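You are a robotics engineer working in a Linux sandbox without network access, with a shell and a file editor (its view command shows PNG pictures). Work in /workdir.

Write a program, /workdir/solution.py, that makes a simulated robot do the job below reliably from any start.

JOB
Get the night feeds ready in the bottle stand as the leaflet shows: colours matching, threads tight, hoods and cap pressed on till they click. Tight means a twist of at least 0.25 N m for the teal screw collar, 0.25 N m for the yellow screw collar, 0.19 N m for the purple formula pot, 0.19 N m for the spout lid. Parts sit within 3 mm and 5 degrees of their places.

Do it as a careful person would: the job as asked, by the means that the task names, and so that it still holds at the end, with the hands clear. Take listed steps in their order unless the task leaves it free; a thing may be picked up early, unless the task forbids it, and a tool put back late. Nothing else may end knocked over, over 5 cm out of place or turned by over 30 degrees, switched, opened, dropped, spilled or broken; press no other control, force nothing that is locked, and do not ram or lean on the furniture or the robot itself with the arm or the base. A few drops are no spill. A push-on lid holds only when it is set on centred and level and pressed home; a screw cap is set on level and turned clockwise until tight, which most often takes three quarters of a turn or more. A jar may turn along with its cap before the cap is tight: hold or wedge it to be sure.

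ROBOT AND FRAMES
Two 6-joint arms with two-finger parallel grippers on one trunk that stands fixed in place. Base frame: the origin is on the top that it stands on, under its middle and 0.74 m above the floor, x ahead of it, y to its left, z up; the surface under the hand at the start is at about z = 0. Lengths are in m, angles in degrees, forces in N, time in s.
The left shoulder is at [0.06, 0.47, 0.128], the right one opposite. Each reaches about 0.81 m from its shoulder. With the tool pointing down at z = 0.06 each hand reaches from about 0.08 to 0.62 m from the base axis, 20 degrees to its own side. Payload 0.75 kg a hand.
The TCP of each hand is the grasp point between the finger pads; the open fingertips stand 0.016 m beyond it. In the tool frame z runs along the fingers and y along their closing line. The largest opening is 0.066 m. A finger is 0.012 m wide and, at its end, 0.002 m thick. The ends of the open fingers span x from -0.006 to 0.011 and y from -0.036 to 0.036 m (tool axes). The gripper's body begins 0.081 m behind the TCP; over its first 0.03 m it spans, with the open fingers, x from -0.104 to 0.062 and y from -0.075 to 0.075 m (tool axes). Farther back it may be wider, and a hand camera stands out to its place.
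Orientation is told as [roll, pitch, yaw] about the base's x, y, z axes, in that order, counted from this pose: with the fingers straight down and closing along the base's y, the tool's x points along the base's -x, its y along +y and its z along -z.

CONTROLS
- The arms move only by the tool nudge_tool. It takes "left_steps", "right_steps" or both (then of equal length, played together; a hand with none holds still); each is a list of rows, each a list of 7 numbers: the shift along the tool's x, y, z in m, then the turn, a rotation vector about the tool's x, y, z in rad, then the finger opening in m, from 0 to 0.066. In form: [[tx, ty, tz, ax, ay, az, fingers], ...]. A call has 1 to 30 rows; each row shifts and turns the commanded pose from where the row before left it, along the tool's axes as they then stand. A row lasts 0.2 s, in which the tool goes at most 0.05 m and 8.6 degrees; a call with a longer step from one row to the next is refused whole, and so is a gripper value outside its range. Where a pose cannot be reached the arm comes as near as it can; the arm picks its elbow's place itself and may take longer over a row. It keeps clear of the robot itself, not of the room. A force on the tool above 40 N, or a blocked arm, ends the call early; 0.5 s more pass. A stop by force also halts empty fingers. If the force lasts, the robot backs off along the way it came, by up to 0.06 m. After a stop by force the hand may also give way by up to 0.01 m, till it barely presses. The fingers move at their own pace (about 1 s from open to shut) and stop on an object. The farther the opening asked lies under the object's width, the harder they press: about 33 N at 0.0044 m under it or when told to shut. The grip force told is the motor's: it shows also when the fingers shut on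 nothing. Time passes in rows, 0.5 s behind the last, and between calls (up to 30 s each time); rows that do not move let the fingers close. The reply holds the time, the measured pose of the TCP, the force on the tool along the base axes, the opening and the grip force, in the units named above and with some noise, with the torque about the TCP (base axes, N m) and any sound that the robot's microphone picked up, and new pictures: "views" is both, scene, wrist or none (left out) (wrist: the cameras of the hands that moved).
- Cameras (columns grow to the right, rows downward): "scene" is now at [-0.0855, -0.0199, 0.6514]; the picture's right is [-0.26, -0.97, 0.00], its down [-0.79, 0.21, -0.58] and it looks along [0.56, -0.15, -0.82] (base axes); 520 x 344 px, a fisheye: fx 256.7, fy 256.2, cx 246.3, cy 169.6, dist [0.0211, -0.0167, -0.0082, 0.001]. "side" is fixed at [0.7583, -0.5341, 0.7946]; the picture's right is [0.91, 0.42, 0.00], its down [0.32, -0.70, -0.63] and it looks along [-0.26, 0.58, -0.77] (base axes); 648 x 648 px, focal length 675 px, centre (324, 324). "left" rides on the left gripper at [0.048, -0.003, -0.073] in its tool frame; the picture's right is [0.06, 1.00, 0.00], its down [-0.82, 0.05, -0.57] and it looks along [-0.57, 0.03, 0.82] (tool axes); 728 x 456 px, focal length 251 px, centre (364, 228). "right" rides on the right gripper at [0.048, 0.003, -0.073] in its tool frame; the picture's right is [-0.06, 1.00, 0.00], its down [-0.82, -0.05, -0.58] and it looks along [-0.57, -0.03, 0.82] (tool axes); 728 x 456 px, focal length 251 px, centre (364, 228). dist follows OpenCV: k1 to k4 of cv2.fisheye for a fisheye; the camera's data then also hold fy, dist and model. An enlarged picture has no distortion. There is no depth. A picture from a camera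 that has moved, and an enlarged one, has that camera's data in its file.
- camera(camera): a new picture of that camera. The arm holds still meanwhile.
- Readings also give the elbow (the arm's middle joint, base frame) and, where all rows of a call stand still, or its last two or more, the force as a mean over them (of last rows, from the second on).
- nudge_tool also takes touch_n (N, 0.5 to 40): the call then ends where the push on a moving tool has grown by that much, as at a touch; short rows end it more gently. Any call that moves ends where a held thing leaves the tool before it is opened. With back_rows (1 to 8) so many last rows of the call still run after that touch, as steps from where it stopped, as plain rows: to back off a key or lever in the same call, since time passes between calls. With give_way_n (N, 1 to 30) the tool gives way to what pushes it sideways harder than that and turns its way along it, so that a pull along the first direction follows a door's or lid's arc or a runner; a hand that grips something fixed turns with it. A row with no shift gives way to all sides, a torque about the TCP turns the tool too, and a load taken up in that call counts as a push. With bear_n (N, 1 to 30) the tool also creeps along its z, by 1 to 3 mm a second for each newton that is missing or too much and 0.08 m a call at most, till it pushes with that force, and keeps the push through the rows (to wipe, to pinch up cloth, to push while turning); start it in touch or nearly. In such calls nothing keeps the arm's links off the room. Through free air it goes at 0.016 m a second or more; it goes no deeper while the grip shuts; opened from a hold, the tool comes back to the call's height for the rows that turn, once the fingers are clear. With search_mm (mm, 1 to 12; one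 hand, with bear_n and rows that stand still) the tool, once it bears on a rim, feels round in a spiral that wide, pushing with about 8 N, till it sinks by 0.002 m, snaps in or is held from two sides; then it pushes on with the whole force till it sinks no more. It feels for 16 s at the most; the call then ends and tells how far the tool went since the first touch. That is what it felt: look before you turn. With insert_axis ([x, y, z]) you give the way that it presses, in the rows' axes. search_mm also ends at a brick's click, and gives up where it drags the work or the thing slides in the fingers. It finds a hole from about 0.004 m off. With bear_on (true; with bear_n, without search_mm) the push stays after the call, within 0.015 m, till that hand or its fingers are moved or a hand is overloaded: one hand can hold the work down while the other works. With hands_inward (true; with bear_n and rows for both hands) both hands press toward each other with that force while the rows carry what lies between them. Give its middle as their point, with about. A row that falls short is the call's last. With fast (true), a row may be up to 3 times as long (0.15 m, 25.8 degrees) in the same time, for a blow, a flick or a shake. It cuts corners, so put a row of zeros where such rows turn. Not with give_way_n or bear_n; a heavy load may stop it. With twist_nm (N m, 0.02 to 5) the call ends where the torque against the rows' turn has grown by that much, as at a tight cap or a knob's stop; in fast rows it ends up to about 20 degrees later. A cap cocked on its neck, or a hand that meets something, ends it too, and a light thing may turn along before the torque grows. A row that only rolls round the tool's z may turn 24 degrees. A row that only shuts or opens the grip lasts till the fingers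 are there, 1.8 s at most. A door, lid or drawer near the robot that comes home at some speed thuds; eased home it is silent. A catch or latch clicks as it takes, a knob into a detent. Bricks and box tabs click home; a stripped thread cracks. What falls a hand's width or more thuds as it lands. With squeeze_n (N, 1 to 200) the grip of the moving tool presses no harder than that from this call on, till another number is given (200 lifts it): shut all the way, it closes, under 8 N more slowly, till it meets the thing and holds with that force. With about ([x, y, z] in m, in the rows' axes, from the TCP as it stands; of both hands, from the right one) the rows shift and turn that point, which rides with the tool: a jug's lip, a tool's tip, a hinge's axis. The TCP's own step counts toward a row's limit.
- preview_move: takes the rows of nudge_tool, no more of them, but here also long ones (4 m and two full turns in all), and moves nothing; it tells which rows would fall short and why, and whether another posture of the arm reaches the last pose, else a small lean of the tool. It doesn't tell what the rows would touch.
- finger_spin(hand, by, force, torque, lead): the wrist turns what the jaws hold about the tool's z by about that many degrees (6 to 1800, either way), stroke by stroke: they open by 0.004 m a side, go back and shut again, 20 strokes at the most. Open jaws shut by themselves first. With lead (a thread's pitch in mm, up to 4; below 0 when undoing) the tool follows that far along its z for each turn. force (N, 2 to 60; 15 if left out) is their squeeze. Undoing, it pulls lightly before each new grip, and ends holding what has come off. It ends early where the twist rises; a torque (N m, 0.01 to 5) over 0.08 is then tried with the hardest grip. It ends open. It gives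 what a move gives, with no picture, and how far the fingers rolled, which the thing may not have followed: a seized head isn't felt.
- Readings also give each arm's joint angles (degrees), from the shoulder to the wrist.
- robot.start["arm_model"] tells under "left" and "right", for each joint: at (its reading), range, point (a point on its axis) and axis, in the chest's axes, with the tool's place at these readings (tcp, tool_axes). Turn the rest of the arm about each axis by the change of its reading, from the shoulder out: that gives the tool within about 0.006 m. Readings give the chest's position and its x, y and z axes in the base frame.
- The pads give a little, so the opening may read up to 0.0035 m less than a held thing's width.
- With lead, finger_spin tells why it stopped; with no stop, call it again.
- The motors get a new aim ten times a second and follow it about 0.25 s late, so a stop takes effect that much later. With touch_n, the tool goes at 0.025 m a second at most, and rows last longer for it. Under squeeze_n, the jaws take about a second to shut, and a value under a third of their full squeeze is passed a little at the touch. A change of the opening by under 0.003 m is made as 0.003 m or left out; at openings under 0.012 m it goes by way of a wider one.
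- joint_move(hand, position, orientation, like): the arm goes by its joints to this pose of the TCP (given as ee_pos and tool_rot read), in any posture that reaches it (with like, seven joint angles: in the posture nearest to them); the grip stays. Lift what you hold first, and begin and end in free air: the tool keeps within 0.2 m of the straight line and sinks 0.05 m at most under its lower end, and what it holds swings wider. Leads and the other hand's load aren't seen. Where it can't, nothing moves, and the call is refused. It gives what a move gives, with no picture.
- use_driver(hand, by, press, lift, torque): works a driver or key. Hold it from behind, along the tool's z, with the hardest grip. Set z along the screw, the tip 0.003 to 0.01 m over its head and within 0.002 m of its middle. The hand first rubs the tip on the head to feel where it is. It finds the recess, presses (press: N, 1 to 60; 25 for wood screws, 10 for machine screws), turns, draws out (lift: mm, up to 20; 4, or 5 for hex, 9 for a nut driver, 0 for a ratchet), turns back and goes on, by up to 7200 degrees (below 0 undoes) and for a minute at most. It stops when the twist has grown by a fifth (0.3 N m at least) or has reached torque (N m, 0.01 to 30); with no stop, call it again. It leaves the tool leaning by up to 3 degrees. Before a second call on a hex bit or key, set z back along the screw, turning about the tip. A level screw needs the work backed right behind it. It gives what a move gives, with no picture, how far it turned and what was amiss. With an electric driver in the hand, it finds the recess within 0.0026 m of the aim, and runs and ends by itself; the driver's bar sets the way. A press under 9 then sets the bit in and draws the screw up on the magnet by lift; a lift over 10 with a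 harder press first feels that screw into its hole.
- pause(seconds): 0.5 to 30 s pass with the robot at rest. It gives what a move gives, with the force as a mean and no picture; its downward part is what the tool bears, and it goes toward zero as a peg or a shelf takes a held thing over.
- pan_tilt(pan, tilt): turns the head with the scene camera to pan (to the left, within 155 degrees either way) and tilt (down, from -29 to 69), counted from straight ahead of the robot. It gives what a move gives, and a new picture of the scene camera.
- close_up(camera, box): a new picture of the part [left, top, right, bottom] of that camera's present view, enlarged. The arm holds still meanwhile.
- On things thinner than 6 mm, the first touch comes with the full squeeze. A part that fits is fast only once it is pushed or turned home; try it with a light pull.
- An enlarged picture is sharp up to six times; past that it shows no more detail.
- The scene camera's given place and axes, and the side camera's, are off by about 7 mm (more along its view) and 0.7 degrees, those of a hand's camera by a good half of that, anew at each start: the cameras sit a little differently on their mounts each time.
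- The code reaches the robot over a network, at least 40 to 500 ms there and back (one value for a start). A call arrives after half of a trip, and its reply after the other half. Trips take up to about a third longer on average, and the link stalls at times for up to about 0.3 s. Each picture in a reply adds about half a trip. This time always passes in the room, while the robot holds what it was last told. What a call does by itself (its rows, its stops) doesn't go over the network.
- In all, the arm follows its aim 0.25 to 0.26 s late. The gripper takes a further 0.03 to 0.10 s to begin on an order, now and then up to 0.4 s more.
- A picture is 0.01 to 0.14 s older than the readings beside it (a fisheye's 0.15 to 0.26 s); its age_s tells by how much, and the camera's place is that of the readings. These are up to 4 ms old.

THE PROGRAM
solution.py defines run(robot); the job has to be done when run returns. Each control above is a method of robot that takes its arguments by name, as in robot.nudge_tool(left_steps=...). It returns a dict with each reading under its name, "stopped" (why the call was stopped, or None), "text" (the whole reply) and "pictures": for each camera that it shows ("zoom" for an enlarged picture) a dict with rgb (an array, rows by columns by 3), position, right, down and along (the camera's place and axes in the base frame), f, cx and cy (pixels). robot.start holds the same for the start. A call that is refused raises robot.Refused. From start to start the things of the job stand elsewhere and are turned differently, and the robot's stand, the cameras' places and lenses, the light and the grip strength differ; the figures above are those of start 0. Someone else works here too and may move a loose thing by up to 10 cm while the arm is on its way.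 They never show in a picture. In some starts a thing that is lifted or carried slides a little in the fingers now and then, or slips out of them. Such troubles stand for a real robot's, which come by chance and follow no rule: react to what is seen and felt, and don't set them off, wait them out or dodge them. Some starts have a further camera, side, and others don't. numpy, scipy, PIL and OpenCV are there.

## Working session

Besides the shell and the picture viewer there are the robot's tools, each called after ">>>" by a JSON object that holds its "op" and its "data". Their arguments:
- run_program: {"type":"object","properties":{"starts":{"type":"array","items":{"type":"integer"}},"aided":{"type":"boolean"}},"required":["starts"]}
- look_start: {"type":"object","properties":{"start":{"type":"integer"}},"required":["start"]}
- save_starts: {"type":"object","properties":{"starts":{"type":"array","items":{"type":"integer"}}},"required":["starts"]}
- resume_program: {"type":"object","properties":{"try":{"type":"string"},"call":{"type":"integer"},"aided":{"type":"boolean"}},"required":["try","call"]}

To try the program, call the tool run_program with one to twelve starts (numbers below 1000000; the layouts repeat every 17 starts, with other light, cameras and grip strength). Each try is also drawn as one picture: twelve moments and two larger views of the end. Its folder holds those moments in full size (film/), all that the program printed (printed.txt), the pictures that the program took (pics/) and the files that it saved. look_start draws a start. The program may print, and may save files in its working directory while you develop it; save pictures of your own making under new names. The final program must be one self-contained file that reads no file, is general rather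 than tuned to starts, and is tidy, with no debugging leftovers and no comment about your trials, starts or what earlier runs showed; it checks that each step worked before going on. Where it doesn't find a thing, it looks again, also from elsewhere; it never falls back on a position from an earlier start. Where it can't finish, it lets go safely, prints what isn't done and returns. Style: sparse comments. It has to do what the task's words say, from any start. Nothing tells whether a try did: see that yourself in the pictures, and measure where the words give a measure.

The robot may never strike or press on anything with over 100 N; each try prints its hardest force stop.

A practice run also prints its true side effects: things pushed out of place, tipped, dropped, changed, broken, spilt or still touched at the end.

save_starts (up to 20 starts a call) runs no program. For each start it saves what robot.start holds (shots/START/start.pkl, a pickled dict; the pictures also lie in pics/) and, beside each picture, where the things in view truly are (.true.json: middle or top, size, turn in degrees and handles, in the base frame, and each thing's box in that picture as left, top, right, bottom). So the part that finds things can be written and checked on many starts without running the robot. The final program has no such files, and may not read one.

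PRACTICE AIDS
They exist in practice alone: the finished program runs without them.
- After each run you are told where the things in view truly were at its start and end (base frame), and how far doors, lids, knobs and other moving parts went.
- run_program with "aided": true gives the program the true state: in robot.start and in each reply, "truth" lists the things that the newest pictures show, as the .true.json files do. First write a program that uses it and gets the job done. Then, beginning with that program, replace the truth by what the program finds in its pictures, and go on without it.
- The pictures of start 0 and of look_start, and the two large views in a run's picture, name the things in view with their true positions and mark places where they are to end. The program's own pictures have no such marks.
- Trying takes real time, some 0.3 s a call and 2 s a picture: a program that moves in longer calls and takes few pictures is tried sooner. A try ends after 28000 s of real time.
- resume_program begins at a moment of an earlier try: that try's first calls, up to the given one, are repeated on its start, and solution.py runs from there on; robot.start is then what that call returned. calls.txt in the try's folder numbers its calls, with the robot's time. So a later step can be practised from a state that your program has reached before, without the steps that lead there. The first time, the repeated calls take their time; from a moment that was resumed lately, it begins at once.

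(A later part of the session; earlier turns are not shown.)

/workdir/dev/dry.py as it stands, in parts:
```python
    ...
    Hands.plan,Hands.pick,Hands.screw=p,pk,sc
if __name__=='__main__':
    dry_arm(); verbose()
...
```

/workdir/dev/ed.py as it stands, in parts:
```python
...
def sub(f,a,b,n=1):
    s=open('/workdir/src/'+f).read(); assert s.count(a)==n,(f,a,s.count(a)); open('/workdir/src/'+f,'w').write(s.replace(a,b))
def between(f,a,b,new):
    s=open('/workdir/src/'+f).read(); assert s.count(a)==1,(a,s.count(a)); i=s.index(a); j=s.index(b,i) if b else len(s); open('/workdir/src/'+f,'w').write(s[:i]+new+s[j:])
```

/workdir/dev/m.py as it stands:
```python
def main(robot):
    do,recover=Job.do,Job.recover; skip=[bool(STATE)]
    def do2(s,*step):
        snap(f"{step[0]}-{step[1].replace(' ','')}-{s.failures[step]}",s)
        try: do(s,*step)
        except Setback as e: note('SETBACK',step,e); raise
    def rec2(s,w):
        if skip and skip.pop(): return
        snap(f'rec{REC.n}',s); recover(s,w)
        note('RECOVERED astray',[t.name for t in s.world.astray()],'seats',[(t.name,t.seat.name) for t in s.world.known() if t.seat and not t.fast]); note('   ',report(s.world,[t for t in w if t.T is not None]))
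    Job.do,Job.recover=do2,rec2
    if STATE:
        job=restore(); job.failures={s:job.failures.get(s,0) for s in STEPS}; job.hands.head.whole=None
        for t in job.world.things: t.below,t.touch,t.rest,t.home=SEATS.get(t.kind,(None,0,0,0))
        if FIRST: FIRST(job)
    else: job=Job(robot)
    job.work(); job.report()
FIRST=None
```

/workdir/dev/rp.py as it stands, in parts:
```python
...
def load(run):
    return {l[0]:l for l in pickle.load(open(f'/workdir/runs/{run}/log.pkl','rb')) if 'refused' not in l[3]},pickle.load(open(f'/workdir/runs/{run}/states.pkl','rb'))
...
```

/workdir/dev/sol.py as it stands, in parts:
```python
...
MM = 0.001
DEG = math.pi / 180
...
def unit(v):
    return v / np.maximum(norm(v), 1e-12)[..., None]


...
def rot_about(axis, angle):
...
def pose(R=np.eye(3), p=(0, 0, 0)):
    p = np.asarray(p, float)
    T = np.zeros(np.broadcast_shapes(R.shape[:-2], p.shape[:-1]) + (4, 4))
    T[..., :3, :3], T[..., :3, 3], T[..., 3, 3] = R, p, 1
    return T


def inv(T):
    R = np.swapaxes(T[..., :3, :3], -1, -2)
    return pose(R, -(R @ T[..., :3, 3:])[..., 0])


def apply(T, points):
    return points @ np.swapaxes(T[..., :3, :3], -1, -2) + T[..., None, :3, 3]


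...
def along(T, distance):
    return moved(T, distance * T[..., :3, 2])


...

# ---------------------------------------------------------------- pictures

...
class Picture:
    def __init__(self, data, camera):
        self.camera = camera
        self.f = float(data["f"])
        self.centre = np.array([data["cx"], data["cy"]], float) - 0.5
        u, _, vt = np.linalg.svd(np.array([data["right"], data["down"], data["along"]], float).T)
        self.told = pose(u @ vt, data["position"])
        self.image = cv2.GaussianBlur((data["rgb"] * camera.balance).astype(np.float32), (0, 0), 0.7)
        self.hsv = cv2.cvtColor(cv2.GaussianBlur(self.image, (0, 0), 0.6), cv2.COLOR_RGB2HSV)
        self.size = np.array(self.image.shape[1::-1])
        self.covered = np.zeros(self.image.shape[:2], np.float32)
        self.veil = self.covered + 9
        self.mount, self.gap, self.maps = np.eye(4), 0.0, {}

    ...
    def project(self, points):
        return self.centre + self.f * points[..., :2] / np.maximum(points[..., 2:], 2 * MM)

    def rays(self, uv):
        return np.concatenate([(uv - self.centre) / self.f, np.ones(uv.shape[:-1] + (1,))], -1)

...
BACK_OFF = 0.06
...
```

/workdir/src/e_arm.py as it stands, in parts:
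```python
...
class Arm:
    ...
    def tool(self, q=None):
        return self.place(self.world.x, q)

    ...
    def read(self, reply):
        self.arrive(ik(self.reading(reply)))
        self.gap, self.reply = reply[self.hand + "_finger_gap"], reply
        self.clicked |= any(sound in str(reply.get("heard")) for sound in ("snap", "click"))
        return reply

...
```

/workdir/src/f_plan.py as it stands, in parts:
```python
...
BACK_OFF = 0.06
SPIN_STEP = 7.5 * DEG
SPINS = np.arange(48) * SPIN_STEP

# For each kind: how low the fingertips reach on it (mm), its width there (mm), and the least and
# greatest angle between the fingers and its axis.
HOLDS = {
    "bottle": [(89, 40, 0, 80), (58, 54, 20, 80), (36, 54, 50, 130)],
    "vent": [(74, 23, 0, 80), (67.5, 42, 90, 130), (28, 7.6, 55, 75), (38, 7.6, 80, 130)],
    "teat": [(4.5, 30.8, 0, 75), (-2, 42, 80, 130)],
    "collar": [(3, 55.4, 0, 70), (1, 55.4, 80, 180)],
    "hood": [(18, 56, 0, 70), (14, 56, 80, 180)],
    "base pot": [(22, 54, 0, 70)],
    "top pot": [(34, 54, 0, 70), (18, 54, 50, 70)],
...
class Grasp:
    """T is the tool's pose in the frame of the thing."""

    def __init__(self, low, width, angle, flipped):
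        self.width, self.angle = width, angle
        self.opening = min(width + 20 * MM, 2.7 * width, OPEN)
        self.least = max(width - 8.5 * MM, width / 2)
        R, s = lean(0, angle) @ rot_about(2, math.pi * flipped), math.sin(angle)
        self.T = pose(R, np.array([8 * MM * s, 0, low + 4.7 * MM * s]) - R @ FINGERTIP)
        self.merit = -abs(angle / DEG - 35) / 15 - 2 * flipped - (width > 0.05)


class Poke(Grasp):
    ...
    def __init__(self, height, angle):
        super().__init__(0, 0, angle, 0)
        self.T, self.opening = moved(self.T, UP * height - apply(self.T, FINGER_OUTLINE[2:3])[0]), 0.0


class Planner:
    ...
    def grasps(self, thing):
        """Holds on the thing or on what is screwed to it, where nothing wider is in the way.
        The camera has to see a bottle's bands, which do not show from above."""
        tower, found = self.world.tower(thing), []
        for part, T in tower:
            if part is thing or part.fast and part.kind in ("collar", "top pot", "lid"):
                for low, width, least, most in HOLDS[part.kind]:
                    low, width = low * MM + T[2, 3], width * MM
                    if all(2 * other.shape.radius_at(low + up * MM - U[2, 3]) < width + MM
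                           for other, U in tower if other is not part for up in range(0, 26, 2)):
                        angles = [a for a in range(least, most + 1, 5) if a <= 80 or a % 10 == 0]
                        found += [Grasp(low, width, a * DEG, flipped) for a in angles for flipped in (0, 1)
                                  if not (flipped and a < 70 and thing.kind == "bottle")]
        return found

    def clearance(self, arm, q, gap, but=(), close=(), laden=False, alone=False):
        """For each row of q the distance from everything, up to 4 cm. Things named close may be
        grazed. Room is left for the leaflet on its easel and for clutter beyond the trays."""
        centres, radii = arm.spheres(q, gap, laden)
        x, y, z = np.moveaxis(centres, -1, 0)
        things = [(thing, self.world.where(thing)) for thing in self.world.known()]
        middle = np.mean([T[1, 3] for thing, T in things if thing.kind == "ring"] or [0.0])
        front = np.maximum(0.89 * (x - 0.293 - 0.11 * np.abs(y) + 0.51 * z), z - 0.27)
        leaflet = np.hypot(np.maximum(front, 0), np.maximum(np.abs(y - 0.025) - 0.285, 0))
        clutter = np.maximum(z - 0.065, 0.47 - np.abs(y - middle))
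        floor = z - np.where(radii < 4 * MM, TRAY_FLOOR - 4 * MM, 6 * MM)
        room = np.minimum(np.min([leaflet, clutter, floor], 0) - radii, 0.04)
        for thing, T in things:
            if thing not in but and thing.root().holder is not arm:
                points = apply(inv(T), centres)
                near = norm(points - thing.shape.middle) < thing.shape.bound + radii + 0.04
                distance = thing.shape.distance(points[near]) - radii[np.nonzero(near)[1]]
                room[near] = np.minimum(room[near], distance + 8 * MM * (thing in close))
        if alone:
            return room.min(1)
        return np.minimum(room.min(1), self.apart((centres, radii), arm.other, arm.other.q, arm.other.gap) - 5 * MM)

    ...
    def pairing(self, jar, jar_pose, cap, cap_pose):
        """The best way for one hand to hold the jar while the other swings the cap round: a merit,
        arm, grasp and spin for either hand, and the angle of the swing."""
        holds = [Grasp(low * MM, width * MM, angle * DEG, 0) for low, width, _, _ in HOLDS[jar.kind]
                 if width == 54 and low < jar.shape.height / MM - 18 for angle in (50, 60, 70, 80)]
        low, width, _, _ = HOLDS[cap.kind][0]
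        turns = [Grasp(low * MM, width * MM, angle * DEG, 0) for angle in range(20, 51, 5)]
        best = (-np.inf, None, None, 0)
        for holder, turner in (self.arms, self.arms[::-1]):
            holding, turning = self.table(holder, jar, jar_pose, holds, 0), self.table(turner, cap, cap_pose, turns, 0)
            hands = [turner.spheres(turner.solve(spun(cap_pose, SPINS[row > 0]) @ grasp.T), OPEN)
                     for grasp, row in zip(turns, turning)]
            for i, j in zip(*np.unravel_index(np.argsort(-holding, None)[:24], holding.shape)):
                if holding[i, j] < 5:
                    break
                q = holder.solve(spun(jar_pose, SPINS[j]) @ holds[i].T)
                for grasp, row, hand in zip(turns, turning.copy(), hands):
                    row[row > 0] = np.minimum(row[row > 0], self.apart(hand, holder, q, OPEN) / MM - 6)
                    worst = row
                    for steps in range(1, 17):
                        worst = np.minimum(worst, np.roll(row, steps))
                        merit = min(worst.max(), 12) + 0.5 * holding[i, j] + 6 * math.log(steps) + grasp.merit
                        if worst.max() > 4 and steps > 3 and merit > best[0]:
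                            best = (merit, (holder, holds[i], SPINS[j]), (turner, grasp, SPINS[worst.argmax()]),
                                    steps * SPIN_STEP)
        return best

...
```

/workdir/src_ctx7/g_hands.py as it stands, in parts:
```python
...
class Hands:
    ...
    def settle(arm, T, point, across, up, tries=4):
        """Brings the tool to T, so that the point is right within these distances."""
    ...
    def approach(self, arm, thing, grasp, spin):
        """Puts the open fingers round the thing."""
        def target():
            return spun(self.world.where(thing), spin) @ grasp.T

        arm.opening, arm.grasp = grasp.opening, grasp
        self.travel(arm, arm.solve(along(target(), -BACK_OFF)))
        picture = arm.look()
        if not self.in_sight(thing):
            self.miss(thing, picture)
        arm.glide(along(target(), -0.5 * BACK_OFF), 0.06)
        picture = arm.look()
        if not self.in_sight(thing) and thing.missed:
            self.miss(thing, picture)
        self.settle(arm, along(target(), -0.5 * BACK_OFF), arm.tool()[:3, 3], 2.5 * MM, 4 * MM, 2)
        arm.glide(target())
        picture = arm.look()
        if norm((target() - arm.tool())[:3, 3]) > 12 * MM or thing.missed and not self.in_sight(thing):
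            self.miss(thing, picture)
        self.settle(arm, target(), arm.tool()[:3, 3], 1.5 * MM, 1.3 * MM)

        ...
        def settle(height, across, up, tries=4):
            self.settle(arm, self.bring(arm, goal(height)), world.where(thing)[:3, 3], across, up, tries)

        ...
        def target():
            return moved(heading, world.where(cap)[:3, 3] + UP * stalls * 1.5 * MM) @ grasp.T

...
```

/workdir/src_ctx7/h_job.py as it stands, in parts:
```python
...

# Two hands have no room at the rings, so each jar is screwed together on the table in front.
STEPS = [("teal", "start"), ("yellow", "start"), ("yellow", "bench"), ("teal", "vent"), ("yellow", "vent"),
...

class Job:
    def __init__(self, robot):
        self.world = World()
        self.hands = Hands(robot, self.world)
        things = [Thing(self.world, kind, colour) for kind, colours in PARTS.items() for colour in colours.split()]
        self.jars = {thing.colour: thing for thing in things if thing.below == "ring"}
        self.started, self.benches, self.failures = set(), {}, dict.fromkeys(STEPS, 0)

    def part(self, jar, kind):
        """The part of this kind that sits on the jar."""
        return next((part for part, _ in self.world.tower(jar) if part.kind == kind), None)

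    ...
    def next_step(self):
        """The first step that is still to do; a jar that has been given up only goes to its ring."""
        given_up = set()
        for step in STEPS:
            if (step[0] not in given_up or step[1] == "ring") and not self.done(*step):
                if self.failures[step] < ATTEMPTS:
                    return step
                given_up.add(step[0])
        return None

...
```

```bash
cd /workdir/dev; cat > lf.py <<'E'
import json,pickle,sys
from sol import *
def fake_zoom(d,point,half,size=480):
    R=np.array([d['right'],d['down'],d['along']],float).T; pos=np.array(d['position'],float)
    z=unit(np.array(point)-pos); x=unit(R[:,0]-z*(R[:,0]@z)); y=np.cross(z,x); f=size/2/np.tan(half)
    u,v=np.meshgrid(np.arange(size)+.5-size/2,np.arange(size)+.5-size/2); rays=(u[...,None]*x+v[...,None]*y+f*z)@R
    th=np.arccos(unit(rays)[...,2]); k=d['dist']; td=th*(1+k[0]*th**2+k[1]*th**4+k[2]*th**6+k[3]*th**8)
    uv=unit(rays[...,:2])*td[...,None]*[d['f'],d.get('fy',d['f'])]+[d['cx']-.5,d['cy']-.5]
    return dict(rgb=cv2.remap(d['rgb'],uv.astype(np.float32),None,cv2.INTER_CUBIC),position=pos,right=x,down=y,along=z,f=f,cx=size/2,cy=size/2)
class C:
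    balance=1.
    def view(s,x,told): return told
def get(n):
    d=pickle.load(open(f'/workdir/shots/{n}/start.pkl','rb'))['pictures']['scene']
    L=[t for c in('scene','side','left','right') for t in (json.load(open(p))['things'] if __import__('os').path.exists(p:=f'/workdir/shots/{n}/pics/000_{c}.true.json') else []) if 'leaflet' in t['name']]
    return d,(L[0] if L else None)
if __name__=='__main__':
    ims=[]
    for n in (0,3,5,7,8,11,12,13,15):
        d,L=get(n); z=fake_zoom(d,(.16,.02,.12),40*DEG,420); p=Picture(z,C()); im=np.ascontiguousarray(z['rgb'][...,::-1])
        if L:
            T=pose(rot_about(2,(L['yaw']-90)*DEG),np.r_[L['centre'][:2],0])
            for q in [(.0965,-.21,0),(.0965,.21,0),(-.0385,.21,.265),(-.0385,-.21,.265),(-.0965,.15,0),(-.0965,-.15,0)]:
                cv2.circle(im,tuple(p.project(apply(inv(p.told)@T,np.array([q]))[0]).astype(int).tolist()),3,(0,0,255),1)
        cv2.putText(im,str(n),(5,20),0,.7,(0,255,255),2); ims.append(im)
    cv2.imwrite('m.png',np.vstack([np.hstack(ims[i:i+3]) for i in(0,3,6)]))
E
python lf.py
```

```text
  File "/workdir/dev/lf.py", line 15
    L=[t for c in('scene','side','left','right') for t in (json.load(open(p))['things'] if __import__('os').path.exists(p:=f'/workdir/shots/{n}/pics/000_{c}.true.json') else []) if 'leaflet' in t['name']]
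                                                                                                                        ^^^^^^^^^^^^^^^^^^^^^^^^^^^^^^^^^^^^^^^^^^^^^^^
SyntaxError: assignment expression cannot be used in a comprehension iterable expression
```

View /workdir/dev/m.png

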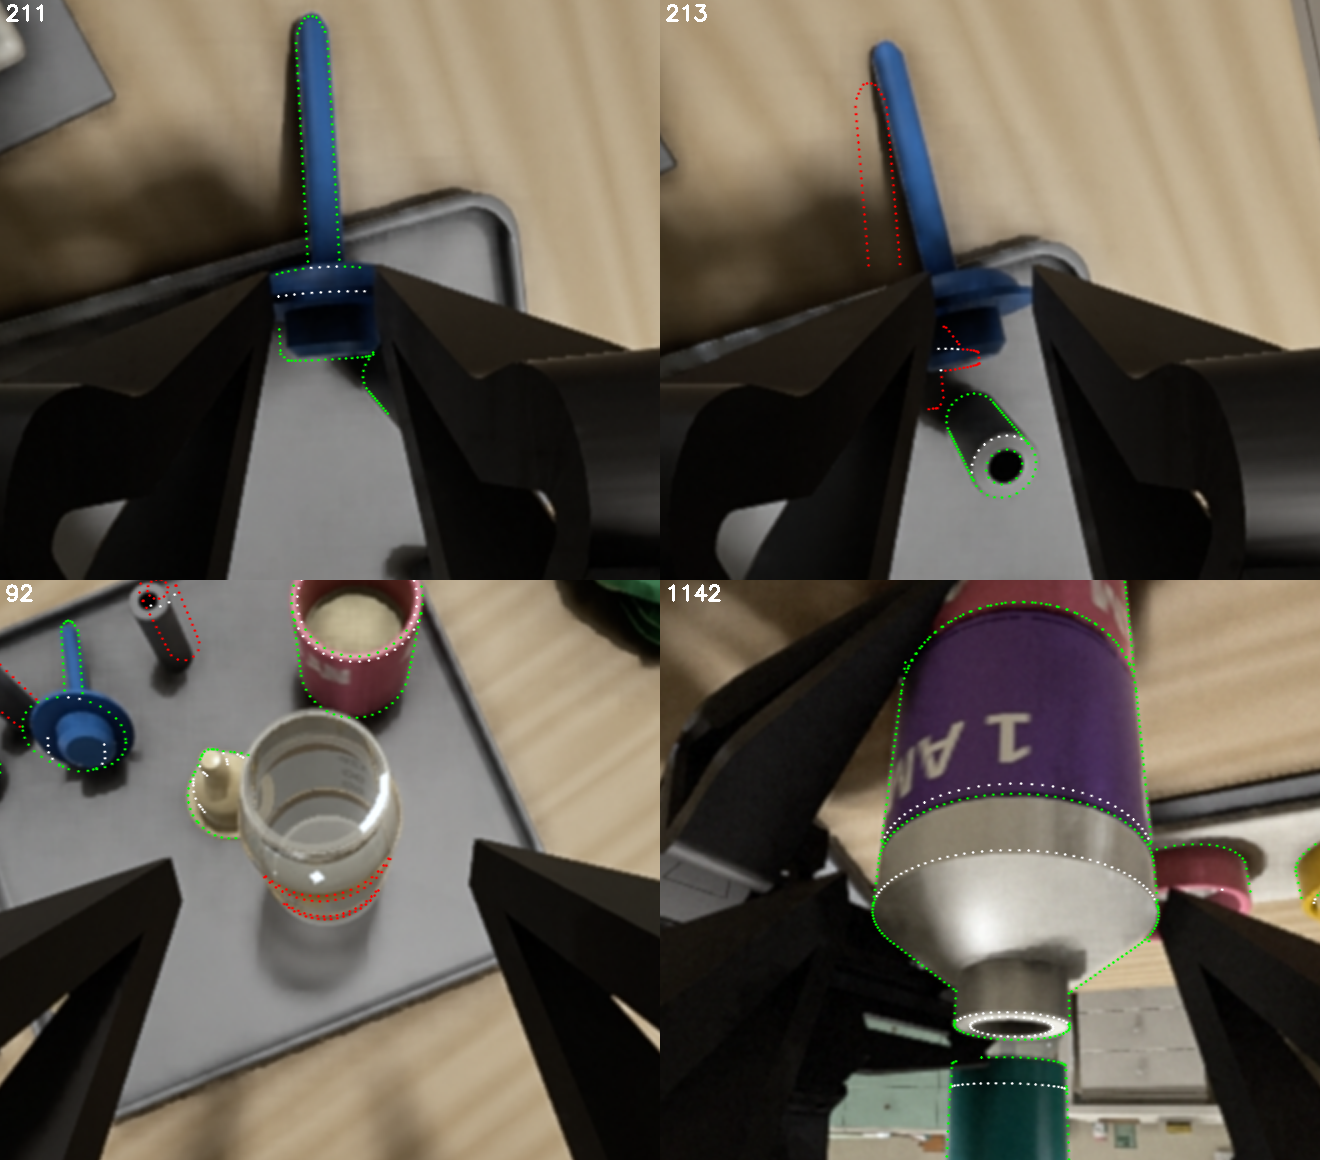

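```bash
cd /workdir/dev; python - <<'E'
s=open('lf.py').read().split('\n')
s[14]="    L=[t for p in __import__('glob').glob(f'/workdir/shots/{n}/pics/*.true.json') for t in json.load(open(p))['things'] if 'leaflet' in t['name']]"
open('lf.py','w').write('\n'.join(s))
E
python lf.py && echo ok
```

```text
ok
```

View /workdir/dev/m.png

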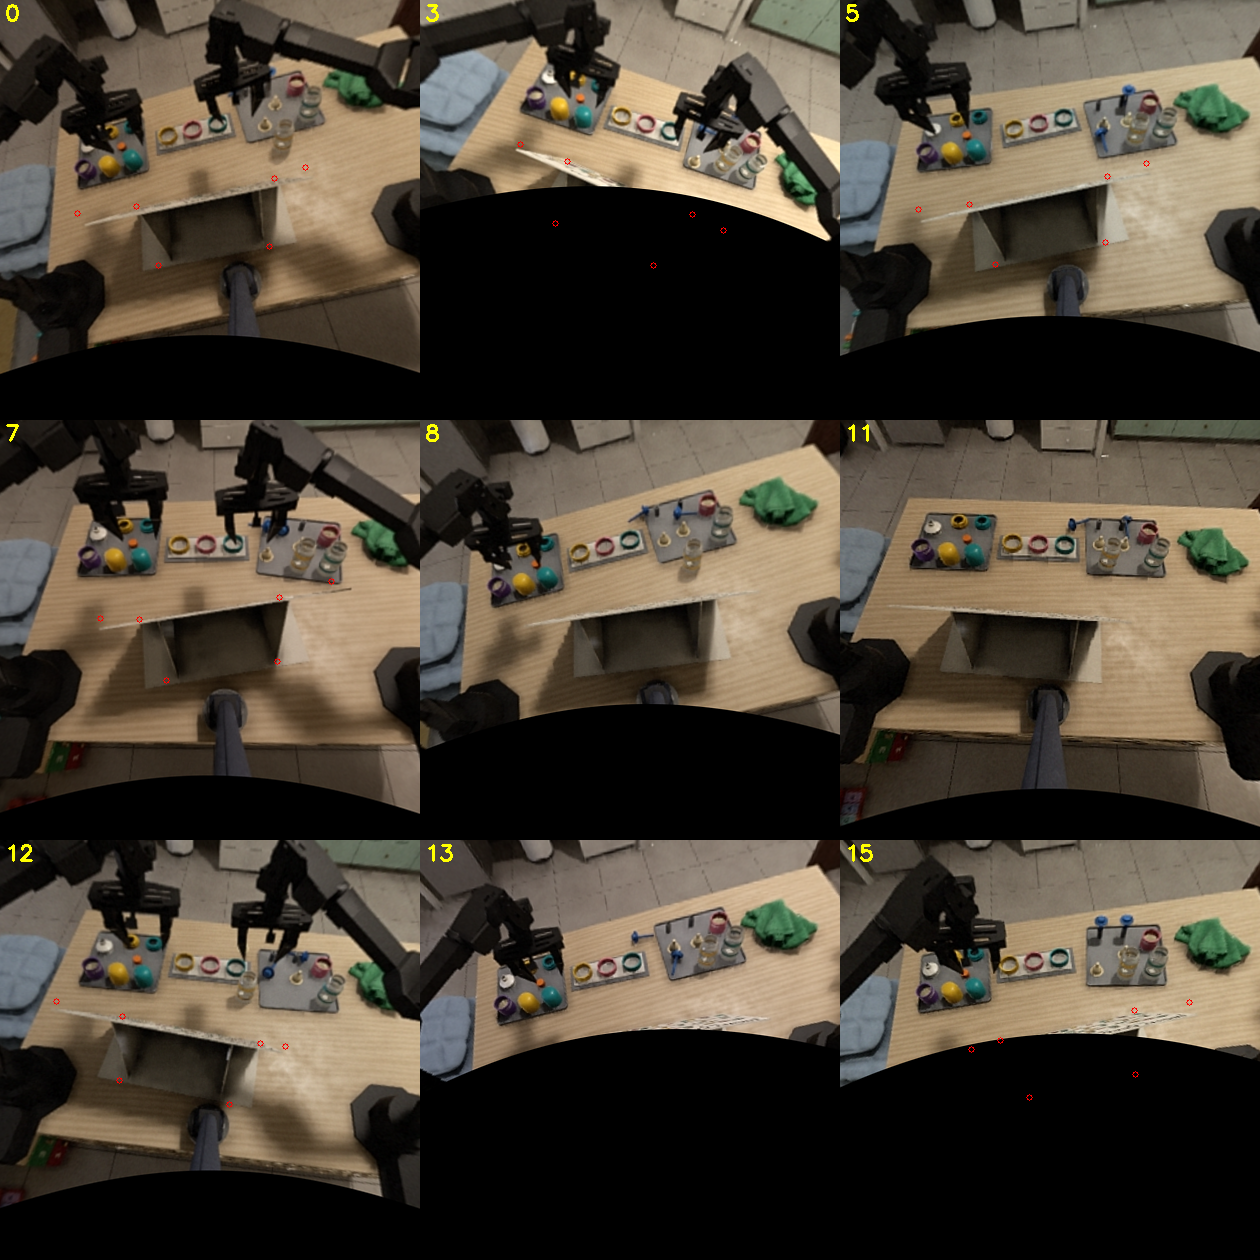

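```bash
cd /workdir/dev; sed -i 's/(-.0385,.21,.265),(-.0385,-.21,.265),(-.0965,.15,0),(-.0965,-.15,0)/(-.0565,.21,.265),(-.0565,-.21,.265),(-.0965,.21,0),(-.0965,-.21,0)/; s/for n in (0,3,5,7,8,11,12,13,15)/for n in (0,5,7,12)/; s/40\*DEG,420)/30*DEG,600)/; s/np.vstack(\[np.hstack(ims\[i:i+3\]) for i in(0,3,6)\])/np.vstack([np.hstack([m[180:500] for m in ims[i:i+2]]) for i in(0,2)])/' lf.py; python lf.py && sed -i 's/0\.51\*z/0.57*z/g; s/0\.89\*/0.87*/g' pk3.py && python pk3.py | cut -c1-200
```

```text
0  -2 40/0: b2.5 k6 r34 | 45/0: b4.2 k9 r32 | 50/0: b6.1 k10 r30 | 50/-8: b0.1 k15 r37 | 55/0: b8.2 k5 r26 | 55/-8: b1.6 k10 r33
1   0 40/0: b2.5 k12 r48 | 45/0: b4.2 k14 r44 | 50/0: b6.1 k11 r37 | 50/-8: b0.1 k15 r49 | 55/0: b8.2 k6 r30 | 55/-8: b1.6 k10 r43
2   0 40/0: b2.5 k12 r66 | 45/0: b4.2 k14 r59 | 50/0: b6.1 k11 r52 | 50/-8: b0.1 k15 r65 | 55/0: b8.2 k6 r45 | 55/-8: b1.6 k10 r59
3   2 40/0: b2.5 k8 r26 | 45/0: b4.2 k11 r22 | 50/0: b6.1 k11 r19 | 50/-8: b0.1 k15 r28 | 55/0: b8.2 k5 r15 | 55/-8: b1.6 k10 r25
4  -3 40/0: b2.5 k9 r31 | 45/0: b4.2 k9 r28 | 50/0: b6.1 k6 r27 | 50/-8: b0.1 k15 r34 | 55/0: b8.2 k3 r25 | 55/-8: b1.6 k15 r32
5   7 40/0: b2.5 k-13 r52 | 45/0: b4.2 k-10 r47 | 50/0: b6.1 k-9 r42 | 50/-8: b0.1 k4 r51 | 55/0: b8.2 k-10 r36 | 55/-8: b1.6 k0 r46
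6   6 40/0: b2.5 k0 r66 | 45/0: b4.2 k-1 r58 | 50/0: b6.1 k-5 r51 | 50/-8: b0.1 k8 r65 | 55/0: b8.2 k-8 r43 | 55/-8: b1.6 k7 r58
7   0 40/0: b2.5 k12 r79 | 45/0: b4.2 k14 r73 | 50/0: b6.1 k11 r65 | 50/-8: b0.1 k15 r78 | 55/0: b8.2 k6 r58 | 55/-8: b1.6 k10 r71
8  -1 40/0: b2.5 k9 rnan | 45/0: b4.2 k11 rnan | 50/0: b6.1 k12 rnan | 50/-8: b0.1 k18 rnan | 55/0: b8.2 k9 rnan | 55/-8: b1.6 k14 rnan
9  -7 40/0: b2.5 k22 r64 | 45/0: b4.2 k22 r59 | 50/0: b6.1 k17 r53 | 50/-8: b0.1 k22 r61 | 55/0: b8.2 k13 r46 | 55/-8: b1.6 k17 r55
10   0 40/0: b2.5 k12 r44 | 45/0: b4.2 k14 r39 | 50/0: b6.1 k11 r35 | 50/-8: b0.1 k15 r44 | 55/0: b8.2 k6 r31 | 55/-8: b1.6 k10 r38
11   0 40/0: b2.5 k12 rnan | 45/0: b4.2 k14 rnan | 50/0: b6.1 k11 rnan | 50/-8: b0.1 k15 rnan | 55/0: b8.2 k6 rnan | 55/-8: b1.6 k10 rnan
12   0 40/0: b2.5 k12 r27 | 45/0: b4.2 k14 r28 | 50/0: b6.1 k11 r28 | 50/-8: b0.1 k15 r36 | 55/0: b8.2 k6 r26 | 55/-8: b1.6 k10 r34
13  -3 40/0: b2.5 k16 rnan | 45/0: b4.2 k19 rnan | 50/0: b6.1 k14 rnan | 50/-8: b0.1 k18 rnan | 55/0: b8.2 k9 rnan | 55/-8: b1.6 k14 rnan
14   0 40/0: b2.5 k12 r74 | 45/0: b4.2 k14 r68 | 50/0: b6.1 k11 r62 | 50/-8: b0.1 k15 r73 | 55/0: b8.2 k6 r53 | 55/-8: b1.6 k10 r61
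15   0 40/0: b2.5 k13 r104 | 45/0: b4.2 k10 r99 | 50/0: b6.1 k10 r94 | 50/-8: b0.1 k22 r106 | 55/0: b8.2 k8 r85 | 55/-8: b1.6 k19 r93
16  -3 40/0: b2.5 k30 r49 | 45/0: b4.2 k27 r48 | 50/0: b6.1 k25 r43 | 50/-8: b0.1 k32 r47 | 55/0: b8.2 k19 r39 | 55/-8: b1.6 k24 r41
```

View /workdir/dev/m.png

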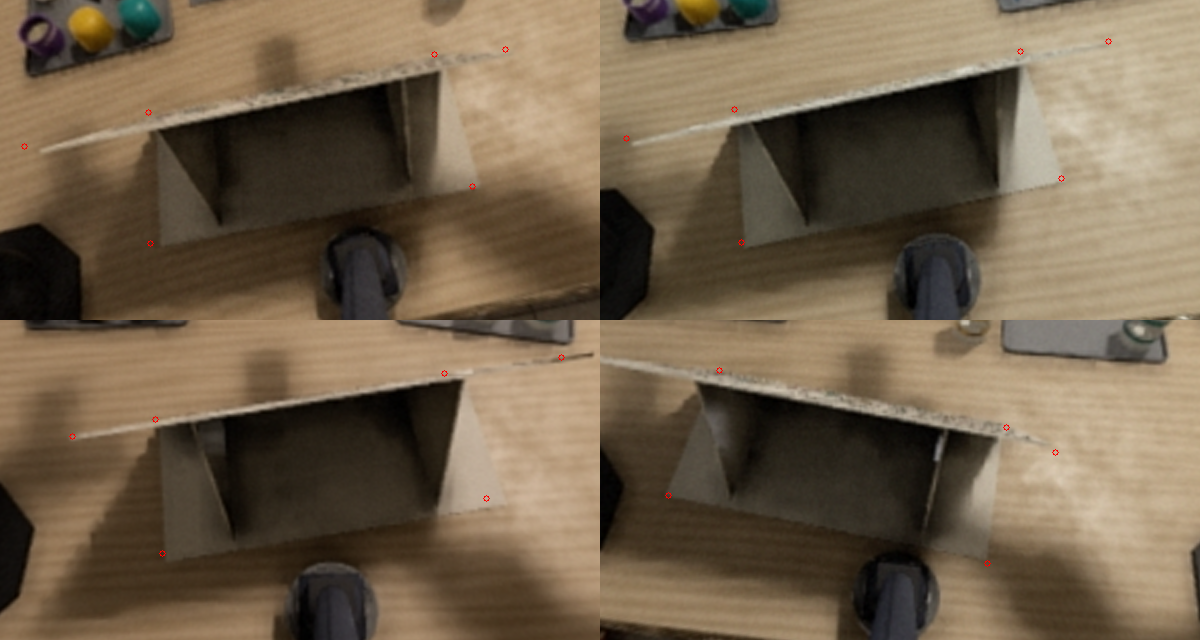

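```bash
cd /workdir/dev; python - <<'E'
from ed import *
sub('f_plan.py','0.89 * (x - 0.293 - 0.11 * np.abs(y) + 0.51 * z)','0.86 * (x - 0.293 - 0.11 * np.abs(y) + 0.6 * z)')
sub('f_plan.py','''SPIN_STEP = 7.5 * DEG
SPINS = np.arange(48) * SPIN_STEP
''','''SPIN_STEP = 4 * DEG
SPINS = np.arange(90) * SPIN_STEP
''')
sub('f_plan.py','for steps in range(1, 17):','for steps in range(1, 31):')
sub('f_plan.py','steps > 3 and','steps > 7 and')
sub('f_plan.py','np.argsort(-holding, None)[:24]','np.argsort(-holding, None)[:44:2]')
sub('f_plan.py','''# For each kind: how low the fingertips reach on it (mm), its width there (mm), and the least and
# greatest angle between the fingers and its axis.''','''# For each kind: how low the fingertips reach on it (mm), its width there (mm), the least and greatest
# angle between the fingers and its axis, and for tight places a smaller play of the open fingers (mm).''')
sub('f_plan.py','"base pot": [(22, 54, 0, 70)],','"base pot": [(22, 54, 0, 70), (22, 54, 40, 60, 8)],')
sub('f_plan.py','def __init__(self, low, width, angle, flipped):','def __init__(self, low, width, angle, flipped, play=20):')
sub('f_plan.py','min(width + 20 * MM, 2.7','min(width + play * MM, 2.7')
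sub('f_plan.py','- 2 * flipped - (width > 0.05)','- 2 * flipped - (width > 0.05) - (play < 20)')
sub('f_plan.py','for low, width, least, most in HOLDS[part.kind]:','for low, width, least, most, *play in HOLDS[part.kind]:')
sub('f_plan.py','found += [Grasp(low, width, a * DEG, flipped) for a','found += [Grasp(low, width, a * DEG, flipped, *play) for a')
sub('f_plan.py','''        holds = [Grasp(low * MM, width * MM, angle * DEG, 0) for low, width, _, _ in HOLDS[jar.kind]
                 if width == 54 and low < jar.shape.height / MM - 18 for angle in (50, 60, 70, 80)]
''','''        holds = [Grasp(low * MM, 54 * MM, angle * DEG, 0) for angle in (50, 60, 70, 80)
                 for low in ((58, 36) if jar.kind == "bottle" else (22,))]
''')
between('h_job.py','# Two hands have no room','\n\nclass Job','''# The steps of the leaflet. Two hands have no room at the rings, so for its threads each jar is
# lifted out to a bench on the table, and then put back.
STEPS = [("teal", "start"), ("yellow", "start"), ("teal", "vent"), ("yellow", "vent"),
         ("teal", "teat"), ("yellow", "teat"), ("yellow", "bench"), ("yellow", "collar"), ("yellow", "ring"),
         ("teal", "bench"), ("teal", "collar"), ("teal", "ring"), ("teal", "hood"), ("yellow", "hood"),
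         ("pink", "start"), ("pink", "bench"), ("pink", "top pot"), ("pink", "lid"), ("pink", "ring"),
         ("pink", "cap")]
''')
E
./build.sh m.py; (python dry.py 0 5 6 > d1.txt 2>&1 &) ; python dry.py 4 7 12 > d2.txt 2>&1; sleep 20; cat d1.txt d2.txt
```

```text
2119 solution.py
Still running in the background as job /tmp/bash_jobs.1000/00c0450fe00e (pid 8715).
```

```bash
cd /workdir/dev; cat d1.txt d2.txt; pgrep -af dry.py; nproc; env | grep -i thread
```

```text
== 0
bottle:r30w40(24) bottle:r60w40(19) vent:r35w23(25) vent:r120w42(12) vent:l35w23(22) teat:r25w31(22) teat:r55w31(15) bottle:l35w54(24) collar:l30w55(20) [ l60 r35 88 (36)] bottle:l35w54(24) bottle:r35w54(24) collar:l30w55(20) [ r60 l35 88 (36)] bottle:r35w54(24) hood:l45w56(20) hood:l35w56(22) pot:r30w54(11) pot:l60w54(14) pot:l60w54(14) pot:l25w54(23) [ r60 l30 88 (30)] lid:l30w21(24) [ r60 l35 96 (36)] pot:l35w21(23) cap:l35w28(20) The night feeds are ready.
time 926 169

== 5
bottle:r30w40(24) bottle:r60w40(19) vent:r35w23(25) vent:r75w23(18) teat:r30w31(21) teat:r30w31(14) teat:l30w31(19) bottle:l30w54(23) collar:l30w55(20) [ r60 l35 88 (36)] bottle:l35w55(24) bottle:r35w54(24) collar:l30w55(20) [ r60 l35 88 (36)] bottle:r35w54(24) hood:l50w56(20) hood:l35w56(22) pot:r25w54(6) pot:l60w54(9) pot:l60w54(9) pot:l25w54(23) [ r60 l30 88 (30)] lid:l30w21(24) [ r60 l35 96 (36)] pot:l40w21(22) cap:l40w28(19) The night feeds are ready.
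time 911 118

== 6
bottle:r30w40(24) bottle:r60w40(19) vent:r35w23(25) vent:r70w23(19) teat:r30w31(22) teat:r55w31(15) bottle:l35w54(23) collar:l30w55(20) [ r60 l35 88 (36)] bottle:l35w55(24) bottle:r35w54(24) collar:l30w55(20) [ r60 l35 88 (36)] bottle:r35w54(24) hood:l45w56(20) hood:l35w56(22) pot:r25w54(9) pot:l50w54(12) pot:l50w54(12) pot:l25w54(23) [ r60 l30 88 (30)] lid:l30w21(24) [ r60 l40 104 (37)] pot:l35w21(22) cap:l30w28(20) The night feeds are ready.
time 910 112

== 4
bottle:r30w40(24) bottle:r65w40(17) vent:r35w23(25) vent:r100w42(15) vent:l40w23(22) teat:r25w31(21) teat:r30w31(14) teat:l30w31(19) bottle:l30w54(23) collar:l30w55(20) [ r60 l35 88 (36)] bottle:l35w55(24) bottle:r35w54(24) collar:l30w55(20) [ r60 l35 88 (36)] bottle:r35w54(24) hood:l45w56(20) hood:l35w56(22) pot:r25w54(12) pot:l60w54(15) pot:l60w54(15) pot:l25w54(23) [ r60 l30 88 (30)] lid:l30w21(24) [ r60 l35 96 (36)] pot:l35w21(23) cap:l35w28(20) The night feeds are ready.
time 928 168

== 7
bottle:r30w40(24) bottle:r60w40(19) vent:r90w42(11) vent:r80w8(8) vent:r70w23(18) teat:r25w31(22) teat:r30w31(14) teat:l30w31(19) bottle:l35w54(24) collar:l30w55(20) [ l60 r35 88 (36)] bottle:l35w54(24) bottle:r35w54(24) collar:l30w55(20) [ r60 l35 88 (36)] bottle:r35w54(24) hood:l40w56(21) hood:l35w56(22) pot:r25w54(12) pot:l55w54(15) pot:l55w54(15) pot:l25w54(23) [ r60 l30 88 (30)] lid:l30w21(24) [ r60 l35 96 (36)] pot:l35w21(23) cap:l25w28(22) The night feeds are ready.
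time 932 319

== 12
bottle:r30w40(24) bottle:l35w40(25) vent:r40w23(22) vent:r75w23(15) teat:r25w31(22) teat:r35w31(8) teat:l30w31(19) bottle:l35w54(24) collar:l25w55(20) [ l60 r35 88 (36)] bottle:l35w54(24) bottle:r35w54(24) collar:l30w55(20) [ r60 l35 88 (36)] bottle:r35w54(24) hood:l40w56(21) hood:l35w56(22) pot:r25w54(12) pot:l55w54(15) pot:l55w54(15) pot:l20w54(23) [ r60 l30 88 (30)] lid:l25w21(24) [ r60 l35 96 (36)] pot:l35w21(23) cap:l25w28(21) The night feeds are ready.
time 919 114
2
```

```bash
cd /workdir/dev; python - <<'E'
from ed import *
sub('g_hands.py','''        self.settle(arm, along(target(), -0.5 * BACK_OFF), arm.tool()[:3, 3], 2.5 * MM, 4 * MM, 2)
''','''        play = np.clip((grasp.opening - grasp.width) / 5, 1.6 * MM, 2.5 * MM)
        self.settle(arm, along(target(), -0.5 * BACK_OFF), arm.tool()[:3, 3], play, 4 * MM, 3)
''')
sub('h_job.py','''                given_up.add(step[0])
''','''                if step[1] != "start":
                    given_up.add(step[0])
''')
E
./build.sh m.py; cat sum.sh
```

```text
2121 solution.py
#!/bin/bash
# short digest of runs: sum.sh 026
for d in /workdir/runs/$1*; do echo "== $(basename $d)"; grep -h "SETBACK\|RECOVERED\|SITS\|TEXT\|PLAN\|SCREW\|Error" $d/notes.txt | sed -E 's/^ *([0-9]+) +[0-9.]+ +/\1 /; s/  +/ /g; s/ seats .*//; s/TEXT None \[.heard: (.*).\]/<\1>/; s/^([0-9]+) PLAN [a-z]+ ([a-z ]+) (l|r)[a-z]+ /\1:\2 \3/; s/^[0-9]+ SITS [a-z ]+/=/; s/^[0-9]+ SCREW [a-z ]+/SCREW /; s/[(]'"'"'(l|r)[a-z]+'"'"', /\1/g; s/\.0$//' | cut -c1-150 | paste -sd'|' ; done
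```

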